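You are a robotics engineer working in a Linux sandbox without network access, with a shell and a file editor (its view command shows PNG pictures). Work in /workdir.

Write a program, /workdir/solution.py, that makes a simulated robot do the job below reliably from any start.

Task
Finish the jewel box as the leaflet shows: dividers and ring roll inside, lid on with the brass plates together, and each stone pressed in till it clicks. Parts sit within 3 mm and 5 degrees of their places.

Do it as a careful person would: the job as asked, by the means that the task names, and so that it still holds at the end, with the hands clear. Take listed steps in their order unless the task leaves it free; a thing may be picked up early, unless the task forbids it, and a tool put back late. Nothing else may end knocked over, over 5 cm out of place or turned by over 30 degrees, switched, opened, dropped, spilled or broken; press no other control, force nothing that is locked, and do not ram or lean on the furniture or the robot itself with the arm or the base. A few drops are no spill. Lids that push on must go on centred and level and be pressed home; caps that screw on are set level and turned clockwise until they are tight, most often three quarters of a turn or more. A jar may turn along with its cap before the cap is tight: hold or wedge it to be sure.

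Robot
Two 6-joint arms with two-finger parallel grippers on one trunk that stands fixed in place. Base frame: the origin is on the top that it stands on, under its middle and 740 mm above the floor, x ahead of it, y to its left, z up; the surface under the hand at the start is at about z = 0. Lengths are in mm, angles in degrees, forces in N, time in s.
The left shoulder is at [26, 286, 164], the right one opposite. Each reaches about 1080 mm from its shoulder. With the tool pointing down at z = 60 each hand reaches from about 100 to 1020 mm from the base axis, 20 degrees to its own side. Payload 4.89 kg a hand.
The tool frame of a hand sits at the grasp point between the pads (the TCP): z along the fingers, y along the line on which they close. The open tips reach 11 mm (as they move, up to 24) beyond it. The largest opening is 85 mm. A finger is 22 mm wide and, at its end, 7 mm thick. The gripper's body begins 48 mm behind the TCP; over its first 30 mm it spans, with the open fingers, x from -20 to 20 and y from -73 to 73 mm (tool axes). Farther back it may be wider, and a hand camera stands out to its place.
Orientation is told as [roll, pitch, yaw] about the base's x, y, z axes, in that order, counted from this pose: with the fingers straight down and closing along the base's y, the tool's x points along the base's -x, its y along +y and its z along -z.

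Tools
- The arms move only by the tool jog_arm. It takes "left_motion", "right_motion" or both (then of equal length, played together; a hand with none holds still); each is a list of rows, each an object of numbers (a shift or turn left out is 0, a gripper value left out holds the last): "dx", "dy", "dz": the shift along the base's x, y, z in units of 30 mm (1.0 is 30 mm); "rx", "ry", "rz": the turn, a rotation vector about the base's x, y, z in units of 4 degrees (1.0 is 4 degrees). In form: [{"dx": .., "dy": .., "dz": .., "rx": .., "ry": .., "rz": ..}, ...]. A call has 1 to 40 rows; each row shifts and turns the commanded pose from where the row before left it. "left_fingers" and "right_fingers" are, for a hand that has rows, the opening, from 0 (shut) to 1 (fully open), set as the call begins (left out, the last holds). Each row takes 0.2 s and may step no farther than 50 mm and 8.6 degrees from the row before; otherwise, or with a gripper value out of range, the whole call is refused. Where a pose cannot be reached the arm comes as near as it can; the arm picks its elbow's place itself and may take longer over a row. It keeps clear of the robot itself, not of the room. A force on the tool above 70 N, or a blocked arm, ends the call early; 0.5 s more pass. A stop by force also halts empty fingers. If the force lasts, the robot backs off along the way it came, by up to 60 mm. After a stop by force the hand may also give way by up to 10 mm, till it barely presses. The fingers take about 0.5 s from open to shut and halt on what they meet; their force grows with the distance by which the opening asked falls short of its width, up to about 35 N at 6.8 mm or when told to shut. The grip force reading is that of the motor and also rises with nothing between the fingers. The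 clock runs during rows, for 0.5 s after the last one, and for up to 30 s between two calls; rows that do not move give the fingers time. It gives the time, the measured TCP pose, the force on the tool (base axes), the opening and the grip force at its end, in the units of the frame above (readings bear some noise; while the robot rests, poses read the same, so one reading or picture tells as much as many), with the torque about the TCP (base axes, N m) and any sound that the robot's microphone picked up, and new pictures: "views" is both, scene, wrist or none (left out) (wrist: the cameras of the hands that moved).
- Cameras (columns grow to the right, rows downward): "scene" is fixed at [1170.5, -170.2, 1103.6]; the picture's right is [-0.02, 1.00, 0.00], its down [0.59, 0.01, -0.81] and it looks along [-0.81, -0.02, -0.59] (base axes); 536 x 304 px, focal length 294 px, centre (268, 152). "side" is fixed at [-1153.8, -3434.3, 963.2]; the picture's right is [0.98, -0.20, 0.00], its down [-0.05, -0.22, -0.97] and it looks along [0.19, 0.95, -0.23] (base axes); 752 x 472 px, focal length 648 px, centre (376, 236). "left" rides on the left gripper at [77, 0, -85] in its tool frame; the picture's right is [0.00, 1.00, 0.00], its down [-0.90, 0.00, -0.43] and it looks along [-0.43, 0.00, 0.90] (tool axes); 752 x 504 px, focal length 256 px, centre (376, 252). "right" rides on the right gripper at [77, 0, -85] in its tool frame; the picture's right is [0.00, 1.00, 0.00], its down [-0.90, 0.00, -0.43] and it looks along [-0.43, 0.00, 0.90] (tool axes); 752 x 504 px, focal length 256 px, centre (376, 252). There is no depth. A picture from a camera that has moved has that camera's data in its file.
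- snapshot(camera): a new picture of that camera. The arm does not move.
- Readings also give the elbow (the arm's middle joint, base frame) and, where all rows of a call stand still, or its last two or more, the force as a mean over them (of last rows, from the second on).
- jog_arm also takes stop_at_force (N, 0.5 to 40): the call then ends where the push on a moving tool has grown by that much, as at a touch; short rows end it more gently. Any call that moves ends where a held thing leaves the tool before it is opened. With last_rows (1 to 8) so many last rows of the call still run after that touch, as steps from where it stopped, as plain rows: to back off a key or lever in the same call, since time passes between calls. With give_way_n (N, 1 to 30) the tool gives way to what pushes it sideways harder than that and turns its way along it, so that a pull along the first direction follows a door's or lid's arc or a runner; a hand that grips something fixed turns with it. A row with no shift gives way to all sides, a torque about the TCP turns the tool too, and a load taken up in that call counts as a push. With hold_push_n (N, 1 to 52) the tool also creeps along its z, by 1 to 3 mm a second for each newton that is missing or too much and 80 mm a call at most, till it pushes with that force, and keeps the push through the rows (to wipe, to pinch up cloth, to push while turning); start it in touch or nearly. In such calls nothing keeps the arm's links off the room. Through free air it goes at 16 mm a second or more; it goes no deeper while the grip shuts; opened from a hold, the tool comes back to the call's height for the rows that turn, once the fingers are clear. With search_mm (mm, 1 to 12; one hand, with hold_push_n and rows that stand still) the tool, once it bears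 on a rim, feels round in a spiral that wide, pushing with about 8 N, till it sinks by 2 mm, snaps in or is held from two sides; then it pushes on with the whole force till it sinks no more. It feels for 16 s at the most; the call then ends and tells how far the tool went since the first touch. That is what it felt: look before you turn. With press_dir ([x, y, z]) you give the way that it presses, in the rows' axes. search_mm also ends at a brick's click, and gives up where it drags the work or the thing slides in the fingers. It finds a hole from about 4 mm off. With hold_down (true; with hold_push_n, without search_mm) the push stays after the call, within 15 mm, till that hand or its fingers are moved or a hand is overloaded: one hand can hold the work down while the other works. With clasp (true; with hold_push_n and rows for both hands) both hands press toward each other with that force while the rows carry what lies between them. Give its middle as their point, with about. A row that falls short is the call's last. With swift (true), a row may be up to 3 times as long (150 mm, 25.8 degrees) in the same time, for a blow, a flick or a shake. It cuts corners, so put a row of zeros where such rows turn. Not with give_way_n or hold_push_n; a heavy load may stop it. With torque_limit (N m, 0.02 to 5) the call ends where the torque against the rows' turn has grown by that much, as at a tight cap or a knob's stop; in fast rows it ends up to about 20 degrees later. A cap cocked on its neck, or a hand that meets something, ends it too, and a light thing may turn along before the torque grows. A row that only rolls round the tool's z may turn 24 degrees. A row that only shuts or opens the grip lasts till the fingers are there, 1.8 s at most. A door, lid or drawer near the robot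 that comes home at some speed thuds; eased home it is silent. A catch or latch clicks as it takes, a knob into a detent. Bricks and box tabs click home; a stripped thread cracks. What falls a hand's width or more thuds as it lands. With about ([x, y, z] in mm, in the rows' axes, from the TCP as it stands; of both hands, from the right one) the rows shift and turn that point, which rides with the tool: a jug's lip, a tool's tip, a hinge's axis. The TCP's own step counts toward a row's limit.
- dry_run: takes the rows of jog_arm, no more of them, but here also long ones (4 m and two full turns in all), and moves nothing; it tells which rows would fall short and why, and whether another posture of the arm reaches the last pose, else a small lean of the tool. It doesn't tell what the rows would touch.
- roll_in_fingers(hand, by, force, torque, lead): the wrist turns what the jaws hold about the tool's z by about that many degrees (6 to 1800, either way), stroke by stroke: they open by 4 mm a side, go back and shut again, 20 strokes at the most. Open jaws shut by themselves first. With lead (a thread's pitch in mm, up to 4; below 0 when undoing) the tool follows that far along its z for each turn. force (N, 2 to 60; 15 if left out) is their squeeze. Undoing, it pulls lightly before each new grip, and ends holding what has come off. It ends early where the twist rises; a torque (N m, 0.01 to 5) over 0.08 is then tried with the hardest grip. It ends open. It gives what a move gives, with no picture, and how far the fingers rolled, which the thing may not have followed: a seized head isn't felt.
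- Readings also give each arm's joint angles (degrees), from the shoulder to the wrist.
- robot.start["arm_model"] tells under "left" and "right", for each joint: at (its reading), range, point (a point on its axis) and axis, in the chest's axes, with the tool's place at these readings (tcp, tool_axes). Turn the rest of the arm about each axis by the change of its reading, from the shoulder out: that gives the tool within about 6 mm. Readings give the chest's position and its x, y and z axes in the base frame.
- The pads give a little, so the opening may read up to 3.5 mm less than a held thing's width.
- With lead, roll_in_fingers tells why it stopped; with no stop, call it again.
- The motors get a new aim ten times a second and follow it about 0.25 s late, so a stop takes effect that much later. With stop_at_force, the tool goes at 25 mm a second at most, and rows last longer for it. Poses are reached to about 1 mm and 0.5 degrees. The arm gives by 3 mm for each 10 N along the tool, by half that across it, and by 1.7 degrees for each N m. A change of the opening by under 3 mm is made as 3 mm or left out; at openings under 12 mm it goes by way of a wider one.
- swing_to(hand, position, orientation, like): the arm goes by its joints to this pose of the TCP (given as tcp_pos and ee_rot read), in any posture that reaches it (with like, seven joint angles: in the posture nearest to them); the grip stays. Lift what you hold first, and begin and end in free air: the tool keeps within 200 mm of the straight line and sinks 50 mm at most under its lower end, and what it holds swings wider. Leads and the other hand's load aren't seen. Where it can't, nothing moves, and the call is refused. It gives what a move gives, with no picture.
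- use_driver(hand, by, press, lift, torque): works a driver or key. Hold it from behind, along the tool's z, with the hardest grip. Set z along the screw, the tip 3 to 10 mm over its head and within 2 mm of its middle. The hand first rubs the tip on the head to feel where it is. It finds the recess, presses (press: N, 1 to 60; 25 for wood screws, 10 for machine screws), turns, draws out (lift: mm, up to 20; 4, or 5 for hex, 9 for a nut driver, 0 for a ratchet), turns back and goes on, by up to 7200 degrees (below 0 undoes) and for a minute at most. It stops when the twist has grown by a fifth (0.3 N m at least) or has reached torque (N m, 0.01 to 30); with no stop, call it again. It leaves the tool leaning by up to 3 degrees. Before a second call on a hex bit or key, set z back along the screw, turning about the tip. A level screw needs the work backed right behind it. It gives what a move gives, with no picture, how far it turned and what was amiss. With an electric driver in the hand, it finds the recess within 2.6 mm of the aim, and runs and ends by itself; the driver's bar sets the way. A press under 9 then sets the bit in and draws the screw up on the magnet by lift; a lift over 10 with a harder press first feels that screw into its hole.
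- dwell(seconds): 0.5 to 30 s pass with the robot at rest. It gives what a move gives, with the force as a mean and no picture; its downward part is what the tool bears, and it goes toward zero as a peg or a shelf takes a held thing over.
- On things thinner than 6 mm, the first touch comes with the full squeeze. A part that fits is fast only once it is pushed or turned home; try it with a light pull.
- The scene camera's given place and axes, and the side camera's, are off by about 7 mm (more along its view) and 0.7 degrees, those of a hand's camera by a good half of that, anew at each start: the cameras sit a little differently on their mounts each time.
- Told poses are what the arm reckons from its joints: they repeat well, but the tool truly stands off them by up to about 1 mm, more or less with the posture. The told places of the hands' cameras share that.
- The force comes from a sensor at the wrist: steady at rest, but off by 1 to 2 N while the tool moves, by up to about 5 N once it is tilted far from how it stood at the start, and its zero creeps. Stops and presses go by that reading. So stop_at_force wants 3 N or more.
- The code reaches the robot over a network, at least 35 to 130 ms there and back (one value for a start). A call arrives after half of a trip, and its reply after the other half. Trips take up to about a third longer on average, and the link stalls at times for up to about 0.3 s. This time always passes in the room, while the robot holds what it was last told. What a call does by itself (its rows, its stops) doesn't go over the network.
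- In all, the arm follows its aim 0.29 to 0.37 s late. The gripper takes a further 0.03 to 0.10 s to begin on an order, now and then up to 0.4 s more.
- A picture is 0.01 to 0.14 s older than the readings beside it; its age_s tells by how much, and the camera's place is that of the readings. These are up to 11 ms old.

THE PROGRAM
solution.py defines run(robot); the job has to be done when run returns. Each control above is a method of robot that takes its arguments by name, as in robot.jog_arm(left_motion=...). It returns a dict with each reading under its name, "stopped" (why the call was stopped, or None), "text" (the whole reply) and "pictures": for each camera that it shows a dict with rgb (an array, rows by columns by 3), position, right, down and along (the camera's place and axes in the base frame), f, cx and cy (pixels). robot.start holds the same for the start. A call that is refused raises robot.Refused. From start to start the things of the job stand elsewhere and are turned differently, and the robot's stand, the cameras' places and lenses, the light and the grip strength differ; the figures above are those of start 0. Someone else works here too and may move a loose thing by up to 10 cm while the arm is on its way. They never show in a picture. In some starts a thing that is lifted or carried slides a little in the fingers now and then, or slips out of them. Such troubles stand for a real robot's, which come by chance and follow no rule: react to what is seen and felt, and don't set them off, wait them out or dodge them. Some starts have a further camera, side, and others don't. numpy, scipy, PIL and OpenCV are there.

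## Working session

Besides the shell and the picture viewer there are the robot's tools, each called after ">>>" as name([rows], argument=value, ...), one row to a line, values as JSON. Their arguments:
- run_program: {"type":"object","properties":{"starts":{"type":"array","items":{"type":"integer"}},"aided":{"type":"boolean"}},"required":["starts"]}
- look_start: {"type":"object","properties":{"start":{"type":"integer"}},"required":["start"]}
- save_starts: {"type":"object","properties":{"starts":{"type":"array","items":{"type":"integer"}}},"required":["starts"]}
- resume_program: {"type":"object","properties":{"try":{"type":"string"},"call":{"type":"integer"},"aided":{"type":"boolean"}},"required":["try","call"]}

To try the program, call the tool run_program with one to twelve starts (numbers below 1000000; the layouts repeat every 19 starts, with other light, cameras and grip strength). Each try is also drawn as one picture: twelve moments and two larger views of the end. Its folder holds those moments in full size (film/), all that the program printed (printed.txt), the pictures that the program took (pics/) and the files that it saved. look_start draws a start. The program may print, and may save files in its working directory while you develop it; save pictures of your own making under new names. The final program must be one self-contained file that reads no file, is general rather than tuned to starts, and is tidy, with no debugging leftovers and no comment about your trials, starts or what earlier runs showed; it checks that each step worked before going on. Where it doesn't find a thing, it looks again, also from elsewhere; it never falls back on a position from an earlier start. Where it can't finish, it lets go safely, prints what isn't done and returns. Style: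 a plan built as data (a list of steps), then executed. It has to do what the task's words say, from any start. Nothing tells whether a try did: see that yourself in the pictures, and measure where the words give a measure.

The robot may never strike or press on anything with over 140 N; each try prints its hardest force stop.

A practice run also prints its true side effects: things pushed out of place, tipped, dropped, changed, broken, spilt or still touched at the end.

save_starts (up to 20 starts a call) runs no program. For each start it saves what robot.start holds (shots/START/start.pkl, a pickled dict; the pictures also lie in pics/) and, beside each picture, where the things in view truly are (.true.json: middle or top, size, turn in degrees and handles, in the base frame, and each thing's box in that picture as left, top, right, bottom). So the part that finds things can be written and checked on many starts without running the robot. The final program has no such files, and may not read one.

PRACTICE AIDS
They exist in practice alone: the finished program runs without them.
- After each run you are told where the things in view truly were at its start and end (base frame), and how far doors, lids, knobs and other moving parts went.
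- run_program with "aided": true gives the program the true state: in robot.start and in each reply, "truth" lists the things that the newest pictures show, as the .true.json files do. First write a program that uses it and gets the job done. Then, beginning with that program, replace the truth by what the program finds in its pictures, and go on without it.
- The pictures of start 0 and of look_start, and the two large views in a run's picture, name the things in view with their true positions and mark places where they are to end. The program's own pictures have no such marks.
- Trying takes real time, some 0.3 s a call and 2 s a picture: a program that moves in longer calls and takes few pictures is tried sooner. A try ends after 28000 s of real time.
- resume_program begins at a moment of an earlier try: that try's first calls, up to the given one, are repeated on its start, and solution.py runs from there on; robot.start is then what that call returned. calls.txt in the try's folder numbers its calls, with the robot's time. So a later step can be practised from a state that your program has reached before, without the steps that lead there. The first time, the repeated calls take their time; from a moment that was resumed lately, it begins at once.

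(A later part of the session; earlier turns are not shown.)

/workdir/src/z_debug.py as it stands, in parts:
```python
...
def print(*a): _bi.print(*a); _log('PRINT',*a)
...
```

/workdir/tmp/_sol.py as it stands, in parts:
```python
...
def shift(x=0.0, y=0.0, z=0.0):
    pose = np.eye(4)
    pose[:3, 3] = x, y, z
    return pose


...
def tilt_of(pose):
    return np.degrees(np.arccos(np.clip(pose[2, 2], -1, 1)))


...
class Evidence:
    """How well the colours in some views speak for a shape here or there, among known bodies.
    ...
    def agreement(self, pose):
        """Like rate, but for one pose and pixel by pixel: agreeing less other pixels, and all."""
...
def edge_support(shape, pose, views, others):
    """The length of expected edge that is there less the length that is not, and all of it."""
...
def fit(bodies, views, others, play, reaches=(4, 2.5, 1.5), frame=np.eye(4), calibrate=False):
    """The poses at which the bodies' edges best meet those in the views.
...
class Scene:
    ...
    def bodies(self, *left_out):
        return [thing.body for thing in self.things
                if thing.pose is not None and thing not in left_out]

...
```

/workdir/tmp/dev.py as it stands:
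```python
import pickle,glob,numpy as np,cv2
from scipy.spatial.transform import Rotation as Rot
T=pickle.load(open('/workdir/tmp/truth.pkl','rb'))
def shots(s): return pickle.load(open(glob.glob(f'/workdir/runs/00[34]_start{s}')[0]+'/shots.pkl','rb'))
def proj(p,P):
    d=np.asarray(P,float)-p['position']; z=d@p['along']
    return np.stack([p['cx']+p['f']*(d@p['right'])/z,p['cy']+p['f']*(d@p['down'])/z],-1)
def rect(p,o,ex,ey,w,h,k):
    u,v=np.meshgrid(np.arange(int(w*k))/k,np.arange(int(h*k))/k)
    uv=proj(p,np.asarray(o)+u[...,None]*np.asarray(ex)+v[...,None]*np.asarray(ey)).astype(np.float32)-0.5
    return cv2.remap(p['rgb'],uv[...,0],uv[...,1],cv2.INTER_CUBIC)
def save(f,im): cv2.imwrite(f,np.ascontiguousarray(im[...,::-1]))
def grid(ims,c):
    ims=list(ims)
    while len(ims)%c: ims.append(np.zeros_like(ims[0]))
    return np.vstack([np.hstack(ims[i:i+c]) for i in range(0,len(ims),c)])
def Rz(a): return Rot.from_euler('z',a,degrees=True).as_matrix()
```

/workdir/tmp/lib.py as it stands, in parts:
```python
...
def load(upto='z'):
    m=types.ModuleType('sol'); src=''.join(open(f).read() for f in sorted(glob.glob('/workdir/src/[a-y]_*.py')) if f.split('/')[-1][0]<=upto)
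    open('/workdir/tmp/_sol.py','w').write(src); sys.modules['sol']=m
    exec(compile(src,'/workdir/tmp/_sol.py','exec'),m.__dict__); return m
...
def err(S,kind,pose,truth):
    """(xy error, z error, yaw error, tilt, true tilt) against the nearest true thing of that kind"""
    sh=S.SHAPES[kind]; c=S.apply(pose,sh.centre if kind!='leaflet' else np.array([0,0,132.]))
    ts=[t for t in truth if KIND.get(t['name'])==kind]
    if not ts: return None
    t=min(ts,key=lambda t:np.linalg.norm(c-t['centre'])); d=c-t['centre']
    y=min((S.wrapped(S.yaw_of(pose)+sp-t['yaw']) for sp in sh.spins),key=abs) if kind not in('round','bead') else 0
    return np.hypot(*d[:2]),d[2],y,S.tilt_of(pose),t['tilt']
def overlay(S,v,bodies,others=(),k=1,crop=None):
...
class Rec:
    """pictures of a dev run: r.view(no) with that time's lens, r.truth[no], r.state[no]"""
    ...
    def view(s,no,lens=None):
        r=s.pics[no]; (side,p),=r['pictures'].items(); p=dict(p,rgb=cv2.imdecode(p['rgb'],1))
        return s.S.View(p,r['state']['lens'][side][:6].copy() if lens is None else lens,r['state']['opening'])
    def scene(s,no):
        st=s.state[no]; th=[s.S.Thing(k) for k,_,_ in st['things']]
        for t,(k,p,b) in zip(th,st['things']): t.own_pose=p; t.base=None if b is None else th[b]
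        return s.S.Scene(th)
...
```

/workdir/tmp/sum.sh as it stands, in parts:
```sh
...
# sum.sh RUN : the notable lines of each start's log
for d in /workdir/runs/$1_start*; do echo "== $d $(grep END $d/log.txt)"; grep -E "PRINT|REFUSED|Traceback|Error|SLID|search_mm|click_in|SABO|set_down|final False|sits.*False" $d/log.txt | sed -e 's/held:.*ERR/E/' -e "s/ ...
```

>>> run_program(starts=[0,1,4,9], aided=true)

```text
start 0: the program ran to its end; ended at 874 s after 517 calls; force stops 0; side effects: none; picture: runs/013_start0/film.png
truly, at the start (base frame, mm): jewel box middle [365.0, 87.0, 21.0], turned -160.0 degrees; short divider middle [394.0, 314.0, 17.0], turned -106.0 degrees; long divider middle [444.0, 300.0, 17.0], turned -106.0 degrees; ring roll middle [194.0, 144.0, 12.0], turned 101.0 degrees; jewel box lid middle [435.0, -199.0, 23.0], turned -92.0 degrees; oval stone middle [413.0, -333.0, 8.0], turned -126.0 degrees; leaflet middle [611.0, 0.0, 133.0], turned -88.0 degrees; scrap tray middle [415.0, -590.0, 11.0], turned -90.0 degrees; divider rack middle [419.0, 307.0, 6.0], turned -106.0 degrees; leaflet middle [617.0, -790.0, 133.0], turned -90.0 degrees
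truly, at the end (base frame, mm): jewel box middle [279.0, 169.0, 21.0], turned 156.0 degrees; short divider middle [300.0, 161.0, 21.0], turned 66.0 degrees; long divider middle [280.0, 169.0, 21.0], turned 156.0 degrees; ring roll middle [244.0, 158.0, 20.0], turned -24.0 degrees; jewel box lid middle [279.0, 170.0, 58.0], turned 156.0 degrees; oval stone middle [229.0, 192.0, 60.0], turned 156.0 degrees; oval stone middle [329.0, 147.0, 60.0], turned -23.0 degrees; round stone middle [241.0, 151.0, 60.0], turned 127.0 degrees; square stone middle [267.0, 210.0, 59.0], turned 66.0 degrees; candle cup middle [355.0, -790.0, 189.0], turned -90.0 degrees; drip pan middle [355.0, -790.0, 170.0], turned -90.0 degrees; purple cone bead middle [355.0, -790.0, 153.0], turned -90.0 degrees; scrap tray middle [415.0, -590.0, 11.0], turned -90.0 degrees; leaflet middle [617.0, -790.0, 133.0], turned -90.0 degrees; cracked bead middle [285.0, -630.0, 15.0], turned -90.0 degrees; candlestick foot middle [355.0, -790.0, 88.0], turned -90.0 degrees
long divider: the long divider does not go in
long divider: the arm fell short
long divider: the long divider cannot be looked at
The box is finished.

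start 1: the program ran to its end; ended at 964 s after 603 calls; force stops 0; side effects: none; picture: runs/013_start1/film.png
truly, at the start (base frame, mm): jewel box middle [293.0, 8.0, 21.0], turned 170.0 degrees; short divider middle [304.0, 227.0, 17.0], turned -121.0 degrees; long divider middle [349.0, 201.0, 17.0], turned -121.0 degrees; ring roll middle [256.0, -126.0, 12.0], turned -64.0 degrees; jewel box lid middle [407.0, -260.0, 23.0], turned -92.0 degrees; oval stone middle [390.0, -426.0, 8.0], turned 83.0 degrees; oval stone middle [149.0, -177.0, 8.0], turned -174.0 degrees; round stone middle [159.0, -262.0, 8.0], turned 56.0 degrees; round stone middle [198.0, 110.0, 8.0], turned 116.0 degrees; square stone middle [245.0, -450.0, 7.0], turned -19.0 degrees; square stone middle [212.0, -168.0, 7.0], turned -1.0 degrees; leaflet middle [606.0, -76.0, 133.0], turned -88.0 degrees; divider rack middle [327.0, 214.0, 6.0], turned -121.0 degrees
truly, at the end (base frame, mm): jewel box middle [297.0, 12.0, 21.0], turned 171.0 degrees; short divider middle [319.0, 9.0, 21.0], turned -99.0 degrees; long divider middle [297.0, 12.0, 21.0], turned 171.0 degrees; ring roll middle [266.0, -9.0, 20.0], turned -9.0 degrees; jewel box lid middle [297.0, 13.0, 58.0], turned 171.0 degrees; oval stone middle [352.0, 4.0, 60.0], turned 171.0 degrees; oval stone middle [243.0, 22.0, 60.0], turned 171.0 degrees; round stone middle [319.0, -23.0, 60.0], turned 97.0 degrees; round stone middle [266.0, -14.0, 60.0], turned 102.0 degrees; square stone middle [245.0, -450.0, 7.0], turned -19.0 degrees; square stone middle [276.0, 49.0, 59.0], turned -9.0 degrees
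ring roll: the ring roll has moved
round: the arm fell short
round: the hand was stopped on its way
round: the arm fell short
round: the arm fell short
round: the hand was stopped on its way
round: the arm fell short
square: the arm fell short
square: the arm fell short
square: the arm fell short
square: the arm fell short
square: the arm fell short
square: the square stone is out of reach
square: the square stone is out of reach
square: the square stone is out of reach
square: the square stone is out of reach
square: the square stone is out of reach
square: the square stone is out of reach
square: the square stone is out of reach
square: the square stone is out of reach
square: the square stone is out of reach
square: the square stone is out of reach
square: the square stone is out of reach
square: the square stone is out of reach
Not done: square

start 4: the program ran to its end; ended at 534 s after 352 calls; force stops 0; side effects: none; picture: runs/013_start4/film.png
truly, at the start (base frame, mm): jewel box middle [335.0, 82.0, 21.0], turned -95.0 degrees; short divider middle [370.0, 347.0, 17.0], turned -59.0 degrees; long divider middle [414.0, 374.0, 17.0], turned -59.0 degrees; ring roll middle [171.0, 283.0, 12.0], turned -41.0 degrees; jewel box lid middle [564.0, -168.0, 23.0], turned 75.0 degrees; oval stone middle [428.0, -46.0, 8.0], turned 14.0 degrees; round stone middle [341.0, 237.0, 8.0], turned 32.0 degrees; square stone middle [447.0, 74.0, 7.0], turned 55.0 degrees; leaflet middle [596.0, 193.0, 133.0], turned -89.0 degrees; divider rack middle [392.0, 361.0, 6.0], turned -59.0 degrees; stone board middle [273.0, -140.0, 3.0], turned -90.0 degrees
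truly, at the end (base frame, mm): jewel box middle [333.0, 80.0, 21.0], turned -94.0 degrees; short divider middle [335.0, 103.0, 21.0], turned -4.0 degrees; long divider middle [333.0, 80.0, 21.0], turned -94.0 degrees; jewel box lid middle [334.0, 80.0, 58.0], turned -94.0 degrees; oval stone middle [338.0, 135.0, 60.0], turned -94.0 degrees; oval stone middle [330.0, 25.0, 60.0], turned -93.0 degrees; round stone middle [368.0, 105.0, 60.0], turned 13.0 degrees; square stone middle [300.0, 55.0, 59.0], turned 86.0 degrees; candle cup middle [355.0, -740.0, 189.0], turned -90.0 degrees; drip pan middle [355.0, -740.0, 170.0], turned -90.0 degrees; leaflet middle [617.0, -740.0, 133.0], turned -90.0 degrees; scrap tray middle [415.0, -540.0, 11.0], turned -90.0 degrees; cracked bead middle [285.0, -580.0, 15.0], turned -90.0 degrees; candlestick foot middle [355.0, -740.0, 88.0], turned -90.0 degrees
oval: the arm fell short
oval: the oval stone slipped out of the fingers
oval: the arm fell short
oval: the arm fell short
The box is finished.

start 9: the program ran to its end; ended at 152 s after 88 calls; force stops 6, the hardest at 92 N; side effects: none; picture: runs/013_start9/film.png
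truly, at the start (base frame, mm): jewel box middle [366.0, 76.0, 21.0], turned 171.0 degrees; short divider middle [341.0, 245.0, 17.0], turned -87.0 degrees; long divider middle [393.0, 248.0, 17.0], turned -87.0 degrees; ring roll middle [161.0, 147.0, 12.0], turned -12.0 degrees; jewel box lid middle [428.0, -250.0, 23.0], turned -100.0 degrees; oval stone middle [353.0, -29.0, 8.0], turned -12.0 degrees; oval stone middle [135.0, -136.0, 12.0], turned -83.0 degrees; round stone middle [329.0, -74.0, 8.0], turned -170.0 degrees; round stone middle [295.0, -24.0, 8.0], turned 151.0 degrees; leaflet middle [617.0, 30.0, 133.0], turned -90.0 degrees; divider rack middle [367.0, 246.0, 6.0], turned -87.0 degrees; stone board middle [203.0, -184.0, 3.0], turned -85.0 degrees
truly, at the end (base frame, mm): jewel box middle [447.0, 282.0, 21.0], turned -151.0 degrees; short divider middle [504.0, 309.0, 37.0], turned -60.0 degrees; long divider middle [354.0, 376.0, 17.0], turned -63.0 degrees; ring roll middle [161.0, 147.0, 12.0], turned -12.0 degrees; jewel box lid middle [428.0, -250.0, 23.0], turned -100.0 degrees; oval stone middle [353.0, -29.0, 8.0], turned -12.0 degrees; oval stone middle [135.0, -136.0, 12.0], turned -83.0 degrees; round stone middle [295.0, -24.0, 8.0], turned 151.0 degrees; square stone middle [224.0, 10.0, 7.0], turned -18.0 degrees; square stone middle [126.0, 39.0, 7.0], turned -119.0 degrees; divider rack middle [340.0, 346.0, 6.0], turned -64.0 degrees
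short divider: the short divider does not go in
short divider: the arm fell short
short divider: the hand was stopped on its way
short divider: the hand was stopped on its way
short divider: the hand was stopped on its way
short divider: the arm fell short
short divider: the hand was stopped on its way
short divider: the arm fell short
short divider: the hand was stopped on its way
short divider: the arm fell short
short divider: the arm fell short
short divider: the hand was stopped on its way
Not done: short divider, long divider, ring roll, lid, oval, oval, round, round, square, square
```

```bash
cd /workdir; sed -n '/choose_move/,$p' runs/013_start9/log.txt | cut -c1-220 | head -34; echo; sed -n '/choose_move long/,$p' runs/013_start0/log.txt | cut -c1-220 | head -26
```

```text
[30 p9 t56] choose_move short divider left cost 3 final True open 24 tooltilt 0
[32 p10 t60] refit short divider 0.9 [340.7, 244.7, 16.7] y92.7 T0.0 ERR [-0.3, -0.3, -0.3] y-0.3 trueT0
[37 p10 t68]    jog {'stop_at_force': 8} [340.1, 244.5, 40.4] F [0.4, -0.9, 0.3] w 23.5   
[43 p11 t75] check_hold short divider 0.32 0.54 SLID d [ 1.   0.  -0.4] [-0.   2.1 -0. ] w6.1 held: [388.2, 73.3, 68.8] y81.1 T2.1 ERR [0.2, -0.7, 1.8] y0.1 trueT0
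[43 p11 t75] refit box 0.81 [366.1, 75.7, 21.0] y171.2 T0.0 ERR [0.1, -0.3, -0.0] y0.2 trueT0
[45 p11 t78]    jog {'stop_at_force': 6} [387.8, 72.2, 77.0] F [-0.6, -0.3, -1.2] w 6.1 stopped in row 6 (left hand): TOUCH  
[46 p11 t82]    jog {'hold_push_n': 10, 'search_mm': 4, 'press_dir': [0, 0, -1]} [389.0, 72.5, 65.1] F [-0.7, 0.9, -0.2] w 6.1 stopped in row 2 (left hand): it sank and bears again, or is held from two sides; the command
[49 p12 t83] check_hold short divider 0.56 0.62  d [-0.3 -0.1 -0.3] [-0.  -3.6  0. ] w6.1 held: [388.0, 71.9, 68.6] y81.6 T0.2 ERR [0.0, -0.1, 1.6] y-0.4 trueT6
[49 p12 t83] refit box 0.8 [366.4, 75.6, 21.0] y171.1 T0.0 ERR [-0.6, -0.4, 0.0] y0.1 trueT0
[51 p12 t87]    jog {'stop_at_force': 6} [389.0, 71.6, 72.4] F [0.0, -0.2, -0.8] w 6.1 stopped in row 8 (left hand): TOUCH  
[52 p12 t92]    jog {'hold_push_n': 10, 'search_mm': 4, 'press_dir': [0, 0, -1]} [388.5, 73.2, 61.1] F [0.6, -0.5, -0.1] w 6.1 stopped in row 2 (left hand): it sank and bears again, or is held from two sides; the command
[55 p13 t94] check_hold short divider 0.46 0.69 SLID d [ 0.1 -0.  -0.4] [-0.  -9.1  0.1] w6.1 held: [388.2, 71.7, 69.1] y81.1 T9.0 ERR [0.2, 0.7, 2.1] y0.1 trueT19
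[55 p13 t94] refit box 0.81 [366.5, 75.3, 21.0] y171.0 T0.0 ERR [-0.5, -0.7, 0.0] y-0.0 trueT0
[60 p13 t103]    jog {'stop_at_force': 6} [387.3, 68.7, 61.0] F [-0.4, -0.3, 0.5] w 6.1 stopped in row 13 (left hand): TOUCH  
[61 p13 t120]    jog {'hold_push_n': 10, 'search_mm': 4, 'press_dir': [0, 0, -1]} [387.4, 67.8, 59.9] F [-0.8, 4.3, 9.1] w 6.1  [0.0, -0.9, -1.2] 
[61 p13 t120] PRINT short divider: the short divider does not go in
[63 p13 t124] PRINT short divider: the arm fell short
[65 p13 t126]    jog {} [507.7, 310.9, 67.1] F [-0.4, -2.3, 8.4] w 6.1 stopped in row 5 (left hand): the force on the tool passed its limit at 73 N (the readings are from after the stop); the commanded pose is now the me
[65 p13 t126] PRINT short divider: the hand was stopped on its way
[67 p13 t128]    jog {} [506.4, 311.2, 67.3] F [-0.3, -0.2, 1.3] w 6.1 stopped in row 5 (left hand): the force on the tool passed its limit at 70 N (the readings are from after the stop); the commanded pose is now the me
[67 p13 t128] PRINT short divider: the hand was stopped on its way
[69 p13 t129]    jog {} [507.3, 312.0, 67.3] F [0.0, -1.4, 0.6] w 6.1 stopped in row 5 (left hand): the force on the tool passed its limit at 70 N (the readings are from after the stop); the commanded pose is now the mea
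[69 p13 t129] PRINT short divider: the hand was stopped on its way
[71 p13 t131] PRINT short divider: the arm fell short
[73 p13 t133]    jog {} [506.8, 310.1, 67.4] F [-0.8, -0.7, 1.3] w 6.1 stopped in row 5 (left hand): the force on the tool passed its limit at 70 N (the readings are from after the stop); the commanded pose is now the me
[73 p13 t133] PRINT short divider: the hand was stopped on its way
[75 p13 t135] PRINT short divider: the arm fell short
[77 p13 t136]    jog {} [506.2, 310.6, 67.5] F [-1.4, -1.5, 3.7] w 6.1 stopped in row 5 (left hand): the force on the tool passed its limit at 70 N (the readings are from after the stop); the commanded pose is now the me
[77 p13 t136] PRINT short divider: the hand was stopped on its way
[79 p13 t138] PRINT short divider: the arm fell short
[81 p13 t140] PRINT short divider: the arm fell short
[83 p13 t142]    jog {} [508.7, 310.9, 67.2] F [0.4, -3.1, 6.6] w 6.1 stopped in row 5 (left hand): the force on the tool passed its limit at 92 N (the readings are from after the stop); the commanded pose is now the mea
[83 p13 t142] PRINT short divider: the hand was stopped on its way
[83 p13 t142] perform short divider False ==========

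[56 p14 t108] choose_move long divider left cost 10 final True open 24 tooltilt 1
[58 p15 t112] refit long divider 0.87 [444.6, 300.1, 16.8] y-105.7 T0.7 ERR [0.6, 0.1, -0.2] y0.3 trueT0
[60 p15 t117]    jog {'stop_at_force': 8} [441.3, 285.8, 41.2] F [0.4, 0.4, -0.1] w 24.0   
[69 p16 t128] check_hold long divider 0.56 0.74 SLID d [ 1.6  0.  -3.2] [-0.   2.1  0.1] w6.1 held: [363.9, 89.2, 71.4] y-160.4 T2.0 ERR [-1.1, 0.2, 3.4] y-0.4 trueT1
[69 p16 t128] refit box 0.75 [364.9, 89.3, 20.8] y-159.9 T0.0 ERR [-0.1, 0.3, -0.2] y0.1 trueT0
[72 p16 t134]    jog {'stop_at_force': 6} [350.9, 83.5, 67.1] F [-0.4, 0.4, -0.7] w 6.1 stopped in row 9 (left hand): TOUCH  
[73 p16 t137]    jog {'hold_push_n': 10, 'search_mm': 4, 'press_dir': [0, 0, -1]} [350.7, 83.1, 57.7] F [-0.4, -0.1, 0.5] w 6.1 stopped in row 2 (left hand): it sank and bears again, or is held from two sides; the comman
[76 p17 t139] check_hold long divider 0.49 0.81 SLID d [-0.3  0.1 -3. ] [ 0.  -9.1  0.1] w6.1 held: [365.3, 89.3, 71.6] y-160.1 T9.0 ERR [-0.7, 0.3, 4.6] y-0.1 trueT11
[76 p17 t139] refit box 0.74 [365.2, 89.1, 21.0] y-159.9 T0.0 ERR [0.2, 0.1, -0.0] y0.1 trueT0
[81 p17 t147]    jog {'stop_at_force': 6} [354.5, 84.5, 73.1] F [0.0, 0.2, 0.2] w 6.1 stopped in row 5 (left hand): TOUCH  
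[82 p17 t151]    jog {'hold_push_n': 10, 'search_mm': 4, 'press_dir': [0, 0, -1]} [353.0, 83.0, 58.7] F [0.0, 0.8, 0.8] w 6.1 stopped in row 2 (left hand): it sank and bears again, or is held from two sides; the commande
[85 p18 t153] check_hold long divider 0.7 0.84  d [ 0.   0.  -2.8] [ 0.  -6.7 -0.1] w6.1 held: [365.4, 88.9, 68.7] y-160.0 T0.2 ERR [-0.6, -0.1, 3.7] y-0.0 trueT8
[85 p18 t153] refit box 0.81 [365.0, 89.0, 20.9] y-159.8 T0.0 ERR [0.0, 1.0, -0.1] y0.2 trueT0
[90 p18 t162]    jog {'stop_at_force': 6} [354.7, 84.7, 59.4] F [0.5, -0.4, 1.0] w 6.1 stopped in row 13 (left hand): TOUCH  
[91 p18 t179]    jog {'hold_push_n': 10, 'search_mm': 4, 'press_dir': [0, 0, -1]} [354.4, 84.1, 59.3] F [3.3, -1.4, 7.5] w 6.1  [-0.3, -0.5, -0.2] 
[91 p18 t179] PRINT long divider: the long divider does not go in
[93 p18 t182] PRINT long divider: the arm fell short
[96 p19 t184] check_hold long divider 0.36 0.46  d [0.9 0.  0.1] [-0.   0.4  0.1] w6.1 held: [262.8, 270.6, 30.3] y-120.2 T0.4 ERR [0.8, 1.6, -7.7] y-0.2 trueT22
[99 p19 t190]    jog {'stop_at_force': 4} [259.4, 259.2, 29.6] F [0.2, 0.1, -0.4] w 6.1 stopped in row 9 (left hand): TOUCH  
[101 p19 t193] set_down tooltilt 7
[104 p20 t196] find box v1 True [287.6, 165.6, 21.0] y169.2 T0.0 ERR [0.6, -1.4, 0.0] y-1.8 trueT0
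[104 p20 t196] settle long divider v1 [  0.84 307.58] [263.6, 271.6, 42.8] y-119.6 T26.5 ERR [0.6, 1.6, 4.8] y0.4 trueT24
[107 p21 t203] settle long divider v2 [  0.78 171.72] [262.5, 270.2, 38.4] y60.1 T156.7 ERR [-0.5, 0.2, 0.4] y-179.9 trueT24
[108 p21 t203] choose_move long divider left cost 379 final False open 24 tooltilt 39
[110 p22 t213] refit long divider 0.73 [262.3, 270.0, 38.0] y60.2 T156.7 ERR [-0.7, 0.0, -0.0] y-179.8 trueT24
[115 p22 t221]    jog {'stop_at_force': 8} [255.9, 259.1, 44.7] F [-2.0, 0.3, -0.8] w 24.0   
```

View /workdir/runs/013_start9/film.png

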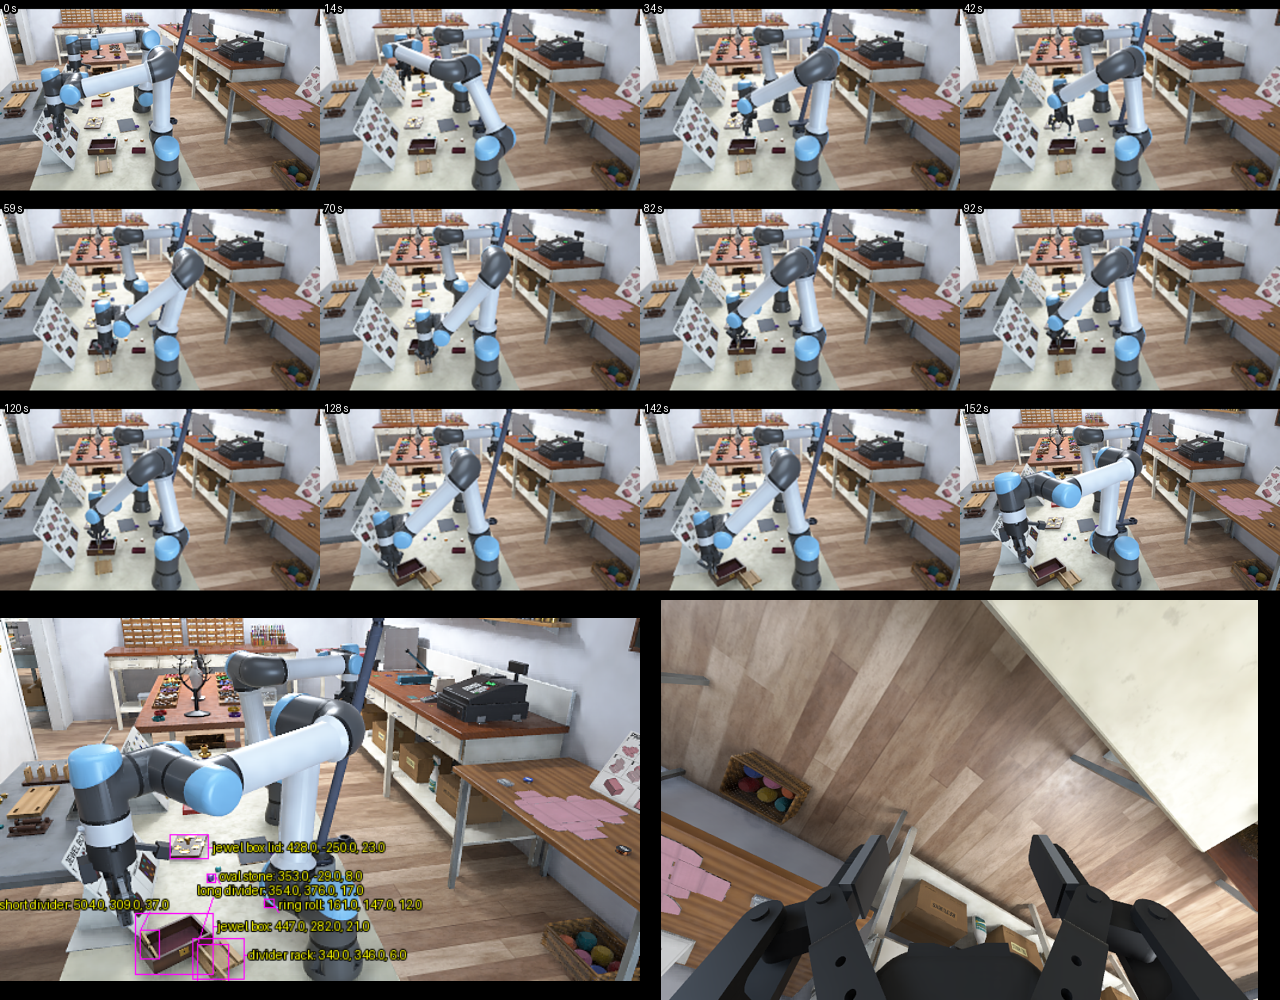

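```bash
cd /workdir; grep -B4 -E "PRINT (oval|round|square): the (arm|hand)" runs/013_start4/log.txt | cut -c1-200 | head -22; echo; grep -B3 -E "PRINT (oval|round|square): the (arm|hand)" runs/013_start1/log.txt | cut -c1-210 | head -40
```

```text
[146 p33 t237] settle oval v2 [  0.91 242.12] [213.7, 16.0, 8.4] y90.1 T0.0 ERR [0.7, 0.0, 0.4] y-0.9 trueT0
[147 p33 t237] choose_move oval right cost 0 final True open 40 tooltilt 0
[149 p34 t240] refit oval 0.88 [213.6, 15.9, 8.8] y90.4 T0.0 ERR [0.6, -0.1, 0.8] y-0.6 trueT0
[151 p34 t244]    jog {'stop_at_force': 8} [213.4, 15.5, 32.4] F [-1.8, 0.7, -0.6] w 40.0   
[154 p34 t249] PRINT oval: the arm fell short
--
[189 p41 t292] settle oval v2 [  0.92 277.67] [428.2, -46.0, 8.4] y13.4 T0.0 ERR [0.2, 0.0, 0.4] y-0.6 trueT0
[190 p41 t292] choose_move oval right cost 7 final True open 40 tooltilt 0
[192 p42 t295] refit oval 0.95 [428.2, -45.9, 9.0] y13.5 T0.0 ERR [0.2, 0.1, 1.0] y-0.5 trueT0
[194 p42 t299]    jog {'stop_at_force': 8} [428.0, -45.7, 32.4] F [-0.4, 1.0, -0.2] w 40.0   
[197 p42 t304] PRINT oval: the arm fell short
--
[203 p44 t309] settle oval v2 [  0.93 274.36] [429.5, -45.8, 8.4] y14.4 T0.0 ERR [0.5, 0.2, 0.4] y0.4 trueT0
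[204 p44 t309] choose_move oval right cost 6 final True open 40 tooltilt 0
[206 p45 t311] refit oval 0.85 [429.3, -45.7, 8.5] y14.0 T0.0 ERR [0.3, 0.3, 0.5] y-0.0 trueT0
[208 p45 t316]    jog {'stop_at_force': 8} [429.8, -45.4, 32.0] F [-1.1, 1.2, -0.3] w 40.0   
[213 p45 t324] PRINT oval: the arm fell short

[273 p50 t427] choose_move round left cost 14 final True open 39 tooltilt 0
[275 p51 t430] refit round 0.88 [159.5, -261.1, 8.0] y-8.1 T0.0 ERR [0.5, 0.9, 0.0] y-4.1 trueT0
[277 p51 t434]    jog {'stop_at_force': 8} [159.4, -261.3, 31.3] F [-0.6, 0.4, 0.8] w 39.3   
[280 p51 t439] PRINT round: the arm fell short
[282 p51 t442]    jog {'left_fingers': 1.0} [179.1, -335.0, 187.6] F [-0.2, 0.3, -0.5] w 85.2 stopped in row 8 (left hand): the arm was blocked (arm near the other arm); the commanded pose is now the measured o
[282 p51 t442] PRINT round: the hand was stopped on its way
--
[290 p53 t447] choose_move round left cost 14 final True open 39 tooltilt 0
[292 p54 t451] refit round 0.88 [159.8, -261.8, 8.2] y-7.3 T0.0 ERR [0.8, 1.2, 0.2] y-6.3 trueT0
[295 p54 t456]    jog {'stop_at_force': 8} [159.5, -262.1, 31.5] F [-0.2, 0.3, 0.3] w 39.3   
[298 p54 t461] PRINT round: the arm fell short
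--
[305 p56 t466] choose_move round left cost 14 final True open 39 tooltilt 0
[307 p57 t469] refit round 0.89 [154.7, -259.0, 8.4] y-14.7 T0.0 ERR [0.7, 1.0, 0.4] y-2.7 trueT0
[308 p57 t472]    jog {'stop_at_force': 8} [155.0, -259.0, 31.9] F [-0.2, 0.3, 0.3] w 39.3   
[311 p57 t477] PRINT round: the arm fell short
[313 p57 t480]    jog {'left_fingers': 1.0} [174.6, -333.0, 186.9] F [-1.0, 0.2, -0.3] w 85.2 stopped in row 10 (left hand): the arm was blocked (arm near the other arm); the commanded pose is now the measured 
[313 p57 t480] PRINT round: the hand was stopped on its way
--
[321 p59 t485] choose_move round left cost 14 final True open 39 tooltilt 0
[323 p60 t489] refit round 0.92 [157.4, -261.5, 8.3] y-5.9 T0.0 ERR [0.4, 1.5, 0.3] y5.1 trueT0
[327 p60 t495]    jog {'stop_at_force': 8} [157.3, -262.0, 31.5] F [-0.3, -0.2, 0.3] w 39.3   
[330 p60 t500] PRINT round: the arm fell short
--
[404 p74 t603] choose_move square left cost 15 final True open 37 tooltilt 0
[406 p75 t608] refit square 0.6 [190.5, -119.4, 7.2] y30.1 T0.0 ERR [0.5, 1.6, 0.2] y0.1 trueT0
[407 p75 t610]    jog {'stop_at_force': 8} [190.6, -119.2, 32.2] F [-0.1, 0.5, 0.5] w 37.2   
[410 p75 t616] PRINT square: the arm fell short
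--
[417 p77 t620] choose_move square left cost 15 final True open 37 tooltilt 0
[419 p78 t622] refit square 0.63 [191.0, -119.1, 7.2] y30.3 T0.0 ERR [0.0, 0.9, 0.2] y0.3 trueT0
[424 p78 t630]    jog {'stop_at_force': 8} [191.1, -119.7, 32.9] F [0.0, 0.3, 0.2] w 37.2   
[431 p78 t640] PRINT square: the arm fell short
--
[438 p80 t644] choose_move square left cost 15 final True open 37 tooltilt 0
[440 p81 t646] refit square 0.63 [190.5, -119.6, 7.3] y32.4 T0.0 ERR [0.5, 1.4, 0.3] y0.4 trueT0
[441 p81 t649]    jog {'stop_at_force': 8} [190.8, -120.1, 32.7] F [-0.2, 0.2, 0.2] w 36.7   
[445 p81 t656] PRINT square: the arm fell short
--
[452 p83 t660] choose_move square left cost 15 final True open 37 tooltilt 0
```

```bash
cd /workdir; grep -h check_hold runs/013_start[014]/log.txt | sed -e 's/held:.*ERR/E/' -e 's/check_hold//' | cut -c1-150 | head -50
```

```text
[38 p11 t70]  short divider 0.69 0.75  d [ 1.5  0.1 -2.4] [0.1 2.2 0.1] w6.1 E [0.2, 0.4, 0.6] y0.3 trueT0
[69 p16 t128]  long divider 0.56 0.74 SLID d [ 1.6  0.  -3.2] [-0.   2.1  0.1] w6.1 E [-1.1, 0.2, 3.4] y-0.4 trueT1
[76 p17 t139]  long divider 0.49 0.81 SLID d [-0.3  0.1 -3. ] [ 0.  -9.1  0.1] w6.1 E [-0.7, 0.3, 4.6] y-0.1 trueT11
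[85 p18 t153]  long divider 0.7 0.84  d [ 0.   0.  -2.8] [ 0.  -6.7 -0.1] w6.1 E [-0.6, -0.1, 3.7] y-0.0 trueT8
[96 p19 t184]  long divider 0.36 0.46  d [0.9 0.  0.1] [-0.   0.4  0.1] w6.1 E [0.8, 1.6, -7.7] y-0.2 trueT22
[121 p23 t230]  long divider 0.32 0.33  d [-0.5  0.  -0.7] [-0.1  4.8  0.1] w6.1 E [-0.4, 0.6, 0.8] y-142.8 trueT90
[144 p27 t268]  long divider 0.63 0.63  d [-0.8 -0.   0.7] [ 0.  -0.5 -0. ] w6.1 E [0.5, 1.0, -0.0] y0.1 trueT180
[165 p31 t301]  long divider 0.32 0.36  d [0.3 0.  0.1] [-0.  -2.8  0. ] w6.1 E [-0.0, -0.2, 0.1] y-8.0 trueT90
[188 p35 t337]  long divider 0.55 0.72 SLID d [-1.   0.  -0.4] [ 0.1  0.3 -0. ] w6.1 E [0.2, -0.2, 0.3] y-0.2 trueT0
[229 p43 t415]  long divider 0.75 0.88  d [ 0.2  0.2 -2. ] [ 0.3  1.8 -0.1] w6.1 E [-1.2, 0.3, 0.3] y-0.5 trueT0
[259 p48 t459]  ring roll 0.62 0.79 SLID d [-2.5 -0.   3.7] [ 0.2 -4.1 -0.2] w80.0 E [2.2, -0.5, -2.3] y0.4 trueT0
[280 p52 t488]  ring roll 0.49 0.56  d [ 0.1  0.2 -1. ] [ 0.   1.  -0.2] w35.8 E [0.1, 0.1, -1.1] y-0.2 trueT0
[310 p56 t533]  lid 0.7 0.72  d [ 0.4  0.1 -0.2] [-0.   0.   0.2] w20.8 E [-0.4, 1.1, -0.9] y-0.3 trueT0
[343 p62 t591]  oval 0.77 0.86  d [ 0.4  0.  -0.2] [-0.  8.  0.] w22.1 E [-0.9, 0.7, 0.8] y0.1 trueT0
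[370 p66 t630]  oval 0.57 0.8 SLID d [ 0.5  0.1 -0.3] [-0.   7.2  0. ] w22.1 E [-1.0, -0.1, 1.1] y0.8 trueT1
[410 p71 t703]  round 0.04 0.6 SLID d [-1.5  0.1 -1. ] [-0.  9. -0.] w21.1 E [0.9, 0.6, 1.0] y3.2 trueT24
[429 p75 t731]  round 0.81 0.89  d [-0.4  0.1  0.4] [-0.   9.5 -0. ] w20.8 E [-0.8, 0.8, 0.2] y-0.8 trueT0
[454 p79 t768]  round 0.55 0.84 SLID d [ 0.6 -0.   0.5] [-0.  -0.1  0. ] w20.8 E [-0.4, 0.5, 0.5] y-6.5 trueT0
[476 p83 t813]  square 0.14 0.19  d [ 0.8  0.  -1.2] [-0.   4.7 -0. ] w19.2 E [-0.0, 0.4, -0.9] y-0.7 trueT0
[502 p87 t848]  square 0.19 0.34 SLID d [ 0.  -0.   0.1] [-0.   4.6  0. ] w18.9 E [-0.8, 0.4, -0.6] y-0.4 trueT0
[41 p11 t69]  short divider 0.45 0.64 SLID d [-0.7  0.1 -2.5] [ 0.  -0.4  0.1] w6.0 E [-0.1, 0.8, 2.4] y-0.1 trueT1
[66 p16 t109]  long divider 0.71 0.87 SLID d [ 1.7  0.2 -1.9] [0. 1. 0.] w6.0 E [-0.4, 0.7, 1.7] y0.1 trueT0
[75 p17 t122]  long divider 0.74 0.81  d [ 1.4  0.  -2.9] [ 0.  -4.5 -0. ] w6.0 E [-1.1, 0.8, 0.9] y0.1 trueT6
[84 p18 t138]  long divider 0.61 0.91 SLID d [-0.3  0.1 -3.1] [ 0.  -9.3  0. ] w6.0 E [-1.3, 1.4, 2.1] y0.1 trueT12
[125 p26 t190]  ring roll 0.39 0.58 SLID d [-0.5  0.3 -2. ] [0.  1.6 0.1] w36.0 E [0.4, 1.5, 0.7] y-0.2 trueT0
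[152 p30 t227]  lid 0.49 0.53  d [-1.1  0.3  0.4] [-0.   0.  -0.3] w20.7 E [0.5, 0.9, 0.1] y0.1 trueT0
[188 p36 t274]  oval 0.77 0.92  d [ 0.7  0.  -1.5] [-0.   8.9  0. ] w21.9 E [-0.0, 1.1, 0.8] y0.4 trueT0
[223 p44 t341]  oval 0.74 0.9 SLID d [-0.3 -0.1 -0.7] [ 0.  8. -0.] w21.9 E [0.4, 0.1, 1.4] y-2.2 trueT1
[255 p48 t389]  round 0.79 0.86  d [-0.1 -0.  -0.2] [ 0.   9.1 -0. ] w20.7 E [0.4, 0.7, 0.9] y-5.8 trueT1
[346 p64 t520]  round 0.91 1.04  d [ 0.6  0.1 -1.3] [-0.   8.6  0. ] w20.7 E [0.1, 0.6, 1.0] y-1.2 trueT0
[370 p68 t558]  square -0.28 0.07 SLID d [ 1.4  0.  -2.3] [ 0.   0.1 -0. ] w19.2 E [-2.1, -1.0, 1.0] y-0.1 trueT90
[393 p72 t590]  square 0.03 0.14  d [ 1.9  0.1 -1.7] [0.  6.7 0. ] w18.9 E [0.4, 0.5, -0.4] y0.1 trueT0
[501 p91 t719]  square 0.14 0.2  d [-0.2  0.1 -0.9] [-0.   5.6  0. ] w18.9 E [-0.2, 0.6, -0.0] y-0.4 trueT0
[39 p11 t69]  short divider 0.59 0.76 SLID d [-1.6  0.1 -1. ] [-0.   1.8  0.1] w5.9 E [0.2, 0.0, 1.3] y0.1 trueT0
[63 p16 t103]  long divider 0.86 0.94  d [-0.1  0.2 -1.2] [0.  1.4 0.1] w5.9 E [0.4, 0.1, 0.4] y-0.4 trueT0
[105 p25 t178]  ring roll 0.42 0.48  d [-0.3 -0.1 -0.4] [-0.  -0.8  0.1] w35.9 E [0.8, 0.6, -1.3] y0.0 trueT0
[124 p29 t211]  lid 0.69 0.71  d [ 0.1 -0.1 -0. ] [ 0.1  0.1 -0.3] w20.4 E [-0.2, 0.3, 0.1] y-0.9 trueT0
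[177 p38 t276]  oval 0.64 0.9 SLID d [ 1.1 -0.1 -1.3] [ 0.   8.8 -0. ] w21.8 E [-0.6, 0.4, 1.8] y-0.3 trueT0
[232 p49 t351]  oval 0.44 0.92 SLID d [ 1.4 -0.  -1.1] [ 0.   8.8 -0. ] w21.8 E [-0.5, 0.5, 1.9] y0.6 trueT1
[261 p53 t404]  round 0.82 0.84  d [ 0.9 -0.  -1.2] [-0.  -0.7  0. ] w20.7 E [-0.0, 0.4, 1.3] y-7.3 trueT0
[281 p57 t430]  round 0.71 0.87 SLID d [0.7 0.  0.2] [-0.  -9.5 -0. ] w20.7 E [0.4, -0.3, -0.0] y-1.2 trueT0
[321 p62 t482]  square 0.38 0.49  d [-1.4 -0.   1.2] [-0.   3.1  0. ] w18.9 E [0.1, 0.8, -0.0] y-0.0 trueT0
[343 p66 t514]  square 0.33 0.52 SLID d [-1.2 -0.1  1. ] [-0.   2.9  0. ] w18.9 E [0.9, 1.5, -0.8] y-0.3 trueT0
```

```bash
cd /workdir/tmp; cat > t_hold3.py <<'E'
from lib import *
np.set_printoptions(suppress=True,precision=1,linewidth=200)
S=load(); out={}; ims=[]
for run,st in [(a,b) for a in (12,13) for b in (0,1,4,9)]:
    r=Rec(S,(run,st)); prev=None
    for no in r.pics:
        s=r.state[no]; first=prev is None; prev=s['load']
        if s['load'] is None or not first: continue
        v=r.view(no); sc=r.scene(no); part=sc.things[s['load']]; shape=part.shape; others=sc.bodies(part); held=v.tool@s['hold']
        if S.tilt_of(held)>3 or S.tilt_of(v.tool)<175: continue
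        ev=S.Evidence(shape,[v],others)
        def trial(x):
            pose=S.fit([(shape,v.tool@S.shift(x)@s['hold'])],[v],others,(2,.3,.01,.01,.01,.1),(4,2.5,1.5),v.tool)[0]
            su,l=S.edge_support(shape,pose,[v],others); c,a=ev.agreement(pose)
            return round(su/max(l,1)+.5*c/max(a,1),2),round((np.linalg.inv(v.tool)@pose-s['hold'])[0,3],1)
        e=err(S,part.kind,held,r.truth[no]); b=max(trial(x) for x in(0,3,-3,6,-6)); n=trial(0)
        out.setdefault(part.kind,[]).append(f"{run}/{st}/{no}:{n[1]}({n[0]})"+(f"->{b[1]}({b[0]})" if abs(b[1]-n[1])>.5 else '')+(f" T{e[4]}" if e[4]>1 else ''))
        if (part.kind=='square' and len(ims)<3) or (part.kind=='round' and e[4]>5): ims.append(overlay(S,v,[(shape,held)],others,k=4,crop=45))
for k,v in out.items(): print(k,' '.join(v))
save('a.png',grid(ims,4))
E
OMP_NUM_THREADS=1 python t_hold3.py
```

```text
short divider 12/0/11:0.5(0.67) 12/1/11:-0.9(0.49) 12/4/11:-0.2(0.73) 12/9/11:-0.2(0.43) 13/0/11:0.0(0.69) 13/1/11:-1.2(0.54) 13/4/11:-1.2(0.7) 13/9/11:0.8(0.4)->2.6(0.42)
long divider 12/0/16:0.4(0.67) 12/1/16:0.4(0.79) 12/4/20:-0.2(0.89) 12/9/16:-0.4(0.64) 13/0/16:0.4(0.59) 13/0/43:0.4(0.78) 13/1/16:0.9(0.8) 13/4/16:-0.0(0.86)
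ring roll 12/0/21:-0.2(0.4) 12/1/27:-0.9(0.5) 12/4/29:-0.6(0.39) 12/9/21:-0.4(0.45) 13/0/48:0.8(0.63) 13/0/52:-0.3(0.5) 13/1/26:-1.1(0.42) 13/4/25:-0.5(0.44)
lid 12/0/25:-0.4(0.55) 12/1/35:0.3(0.71) 12/4/35:0.6(0.65) 12/9/25:-0.1(0.47) 13/0/56:0.4(0.69) 13/1/30:-0.5(0.5) 13/4/29:0.2(0.68)
oval 12/0/30:0.4(0.8) 12/0/35:0.8(0.81) 12/1/46:0.5(0.8) 12/1/51:0.2(0.72) 12/4/40:0.9(0.76) 12/4/51:0.9(0.79) 12/4/56:0.7(0.68) 12/4/65:1.1(0.81) 12/9/30:0.1(0.79) 13/0/62:0.3(0.83) 13/0/66:0.4(0.72) 13/1/36:-0.2(0.76) 13/1/44:-0.5(0.85) 13/4/38:0.4(0.75) 13/4/49:1.3(0.75)
round 12/1/56:-0.1(0.59) 13/0/75:0.3(0.85) 13/0/79:0.9(0.8) 13/1/48:0.2(0.82) 13/1/64:0.0(0.91) 13/4/53:-0.1(0.81) 13/4/57:0.0(0.72)
square 13/0/83:0.2(0.14) 13/0/87:0.1(0.2) 13/1/91:-0.4(0.19) 13/4/62:-0.4(0.42) 13/4/66:-0.5(0.43)
```

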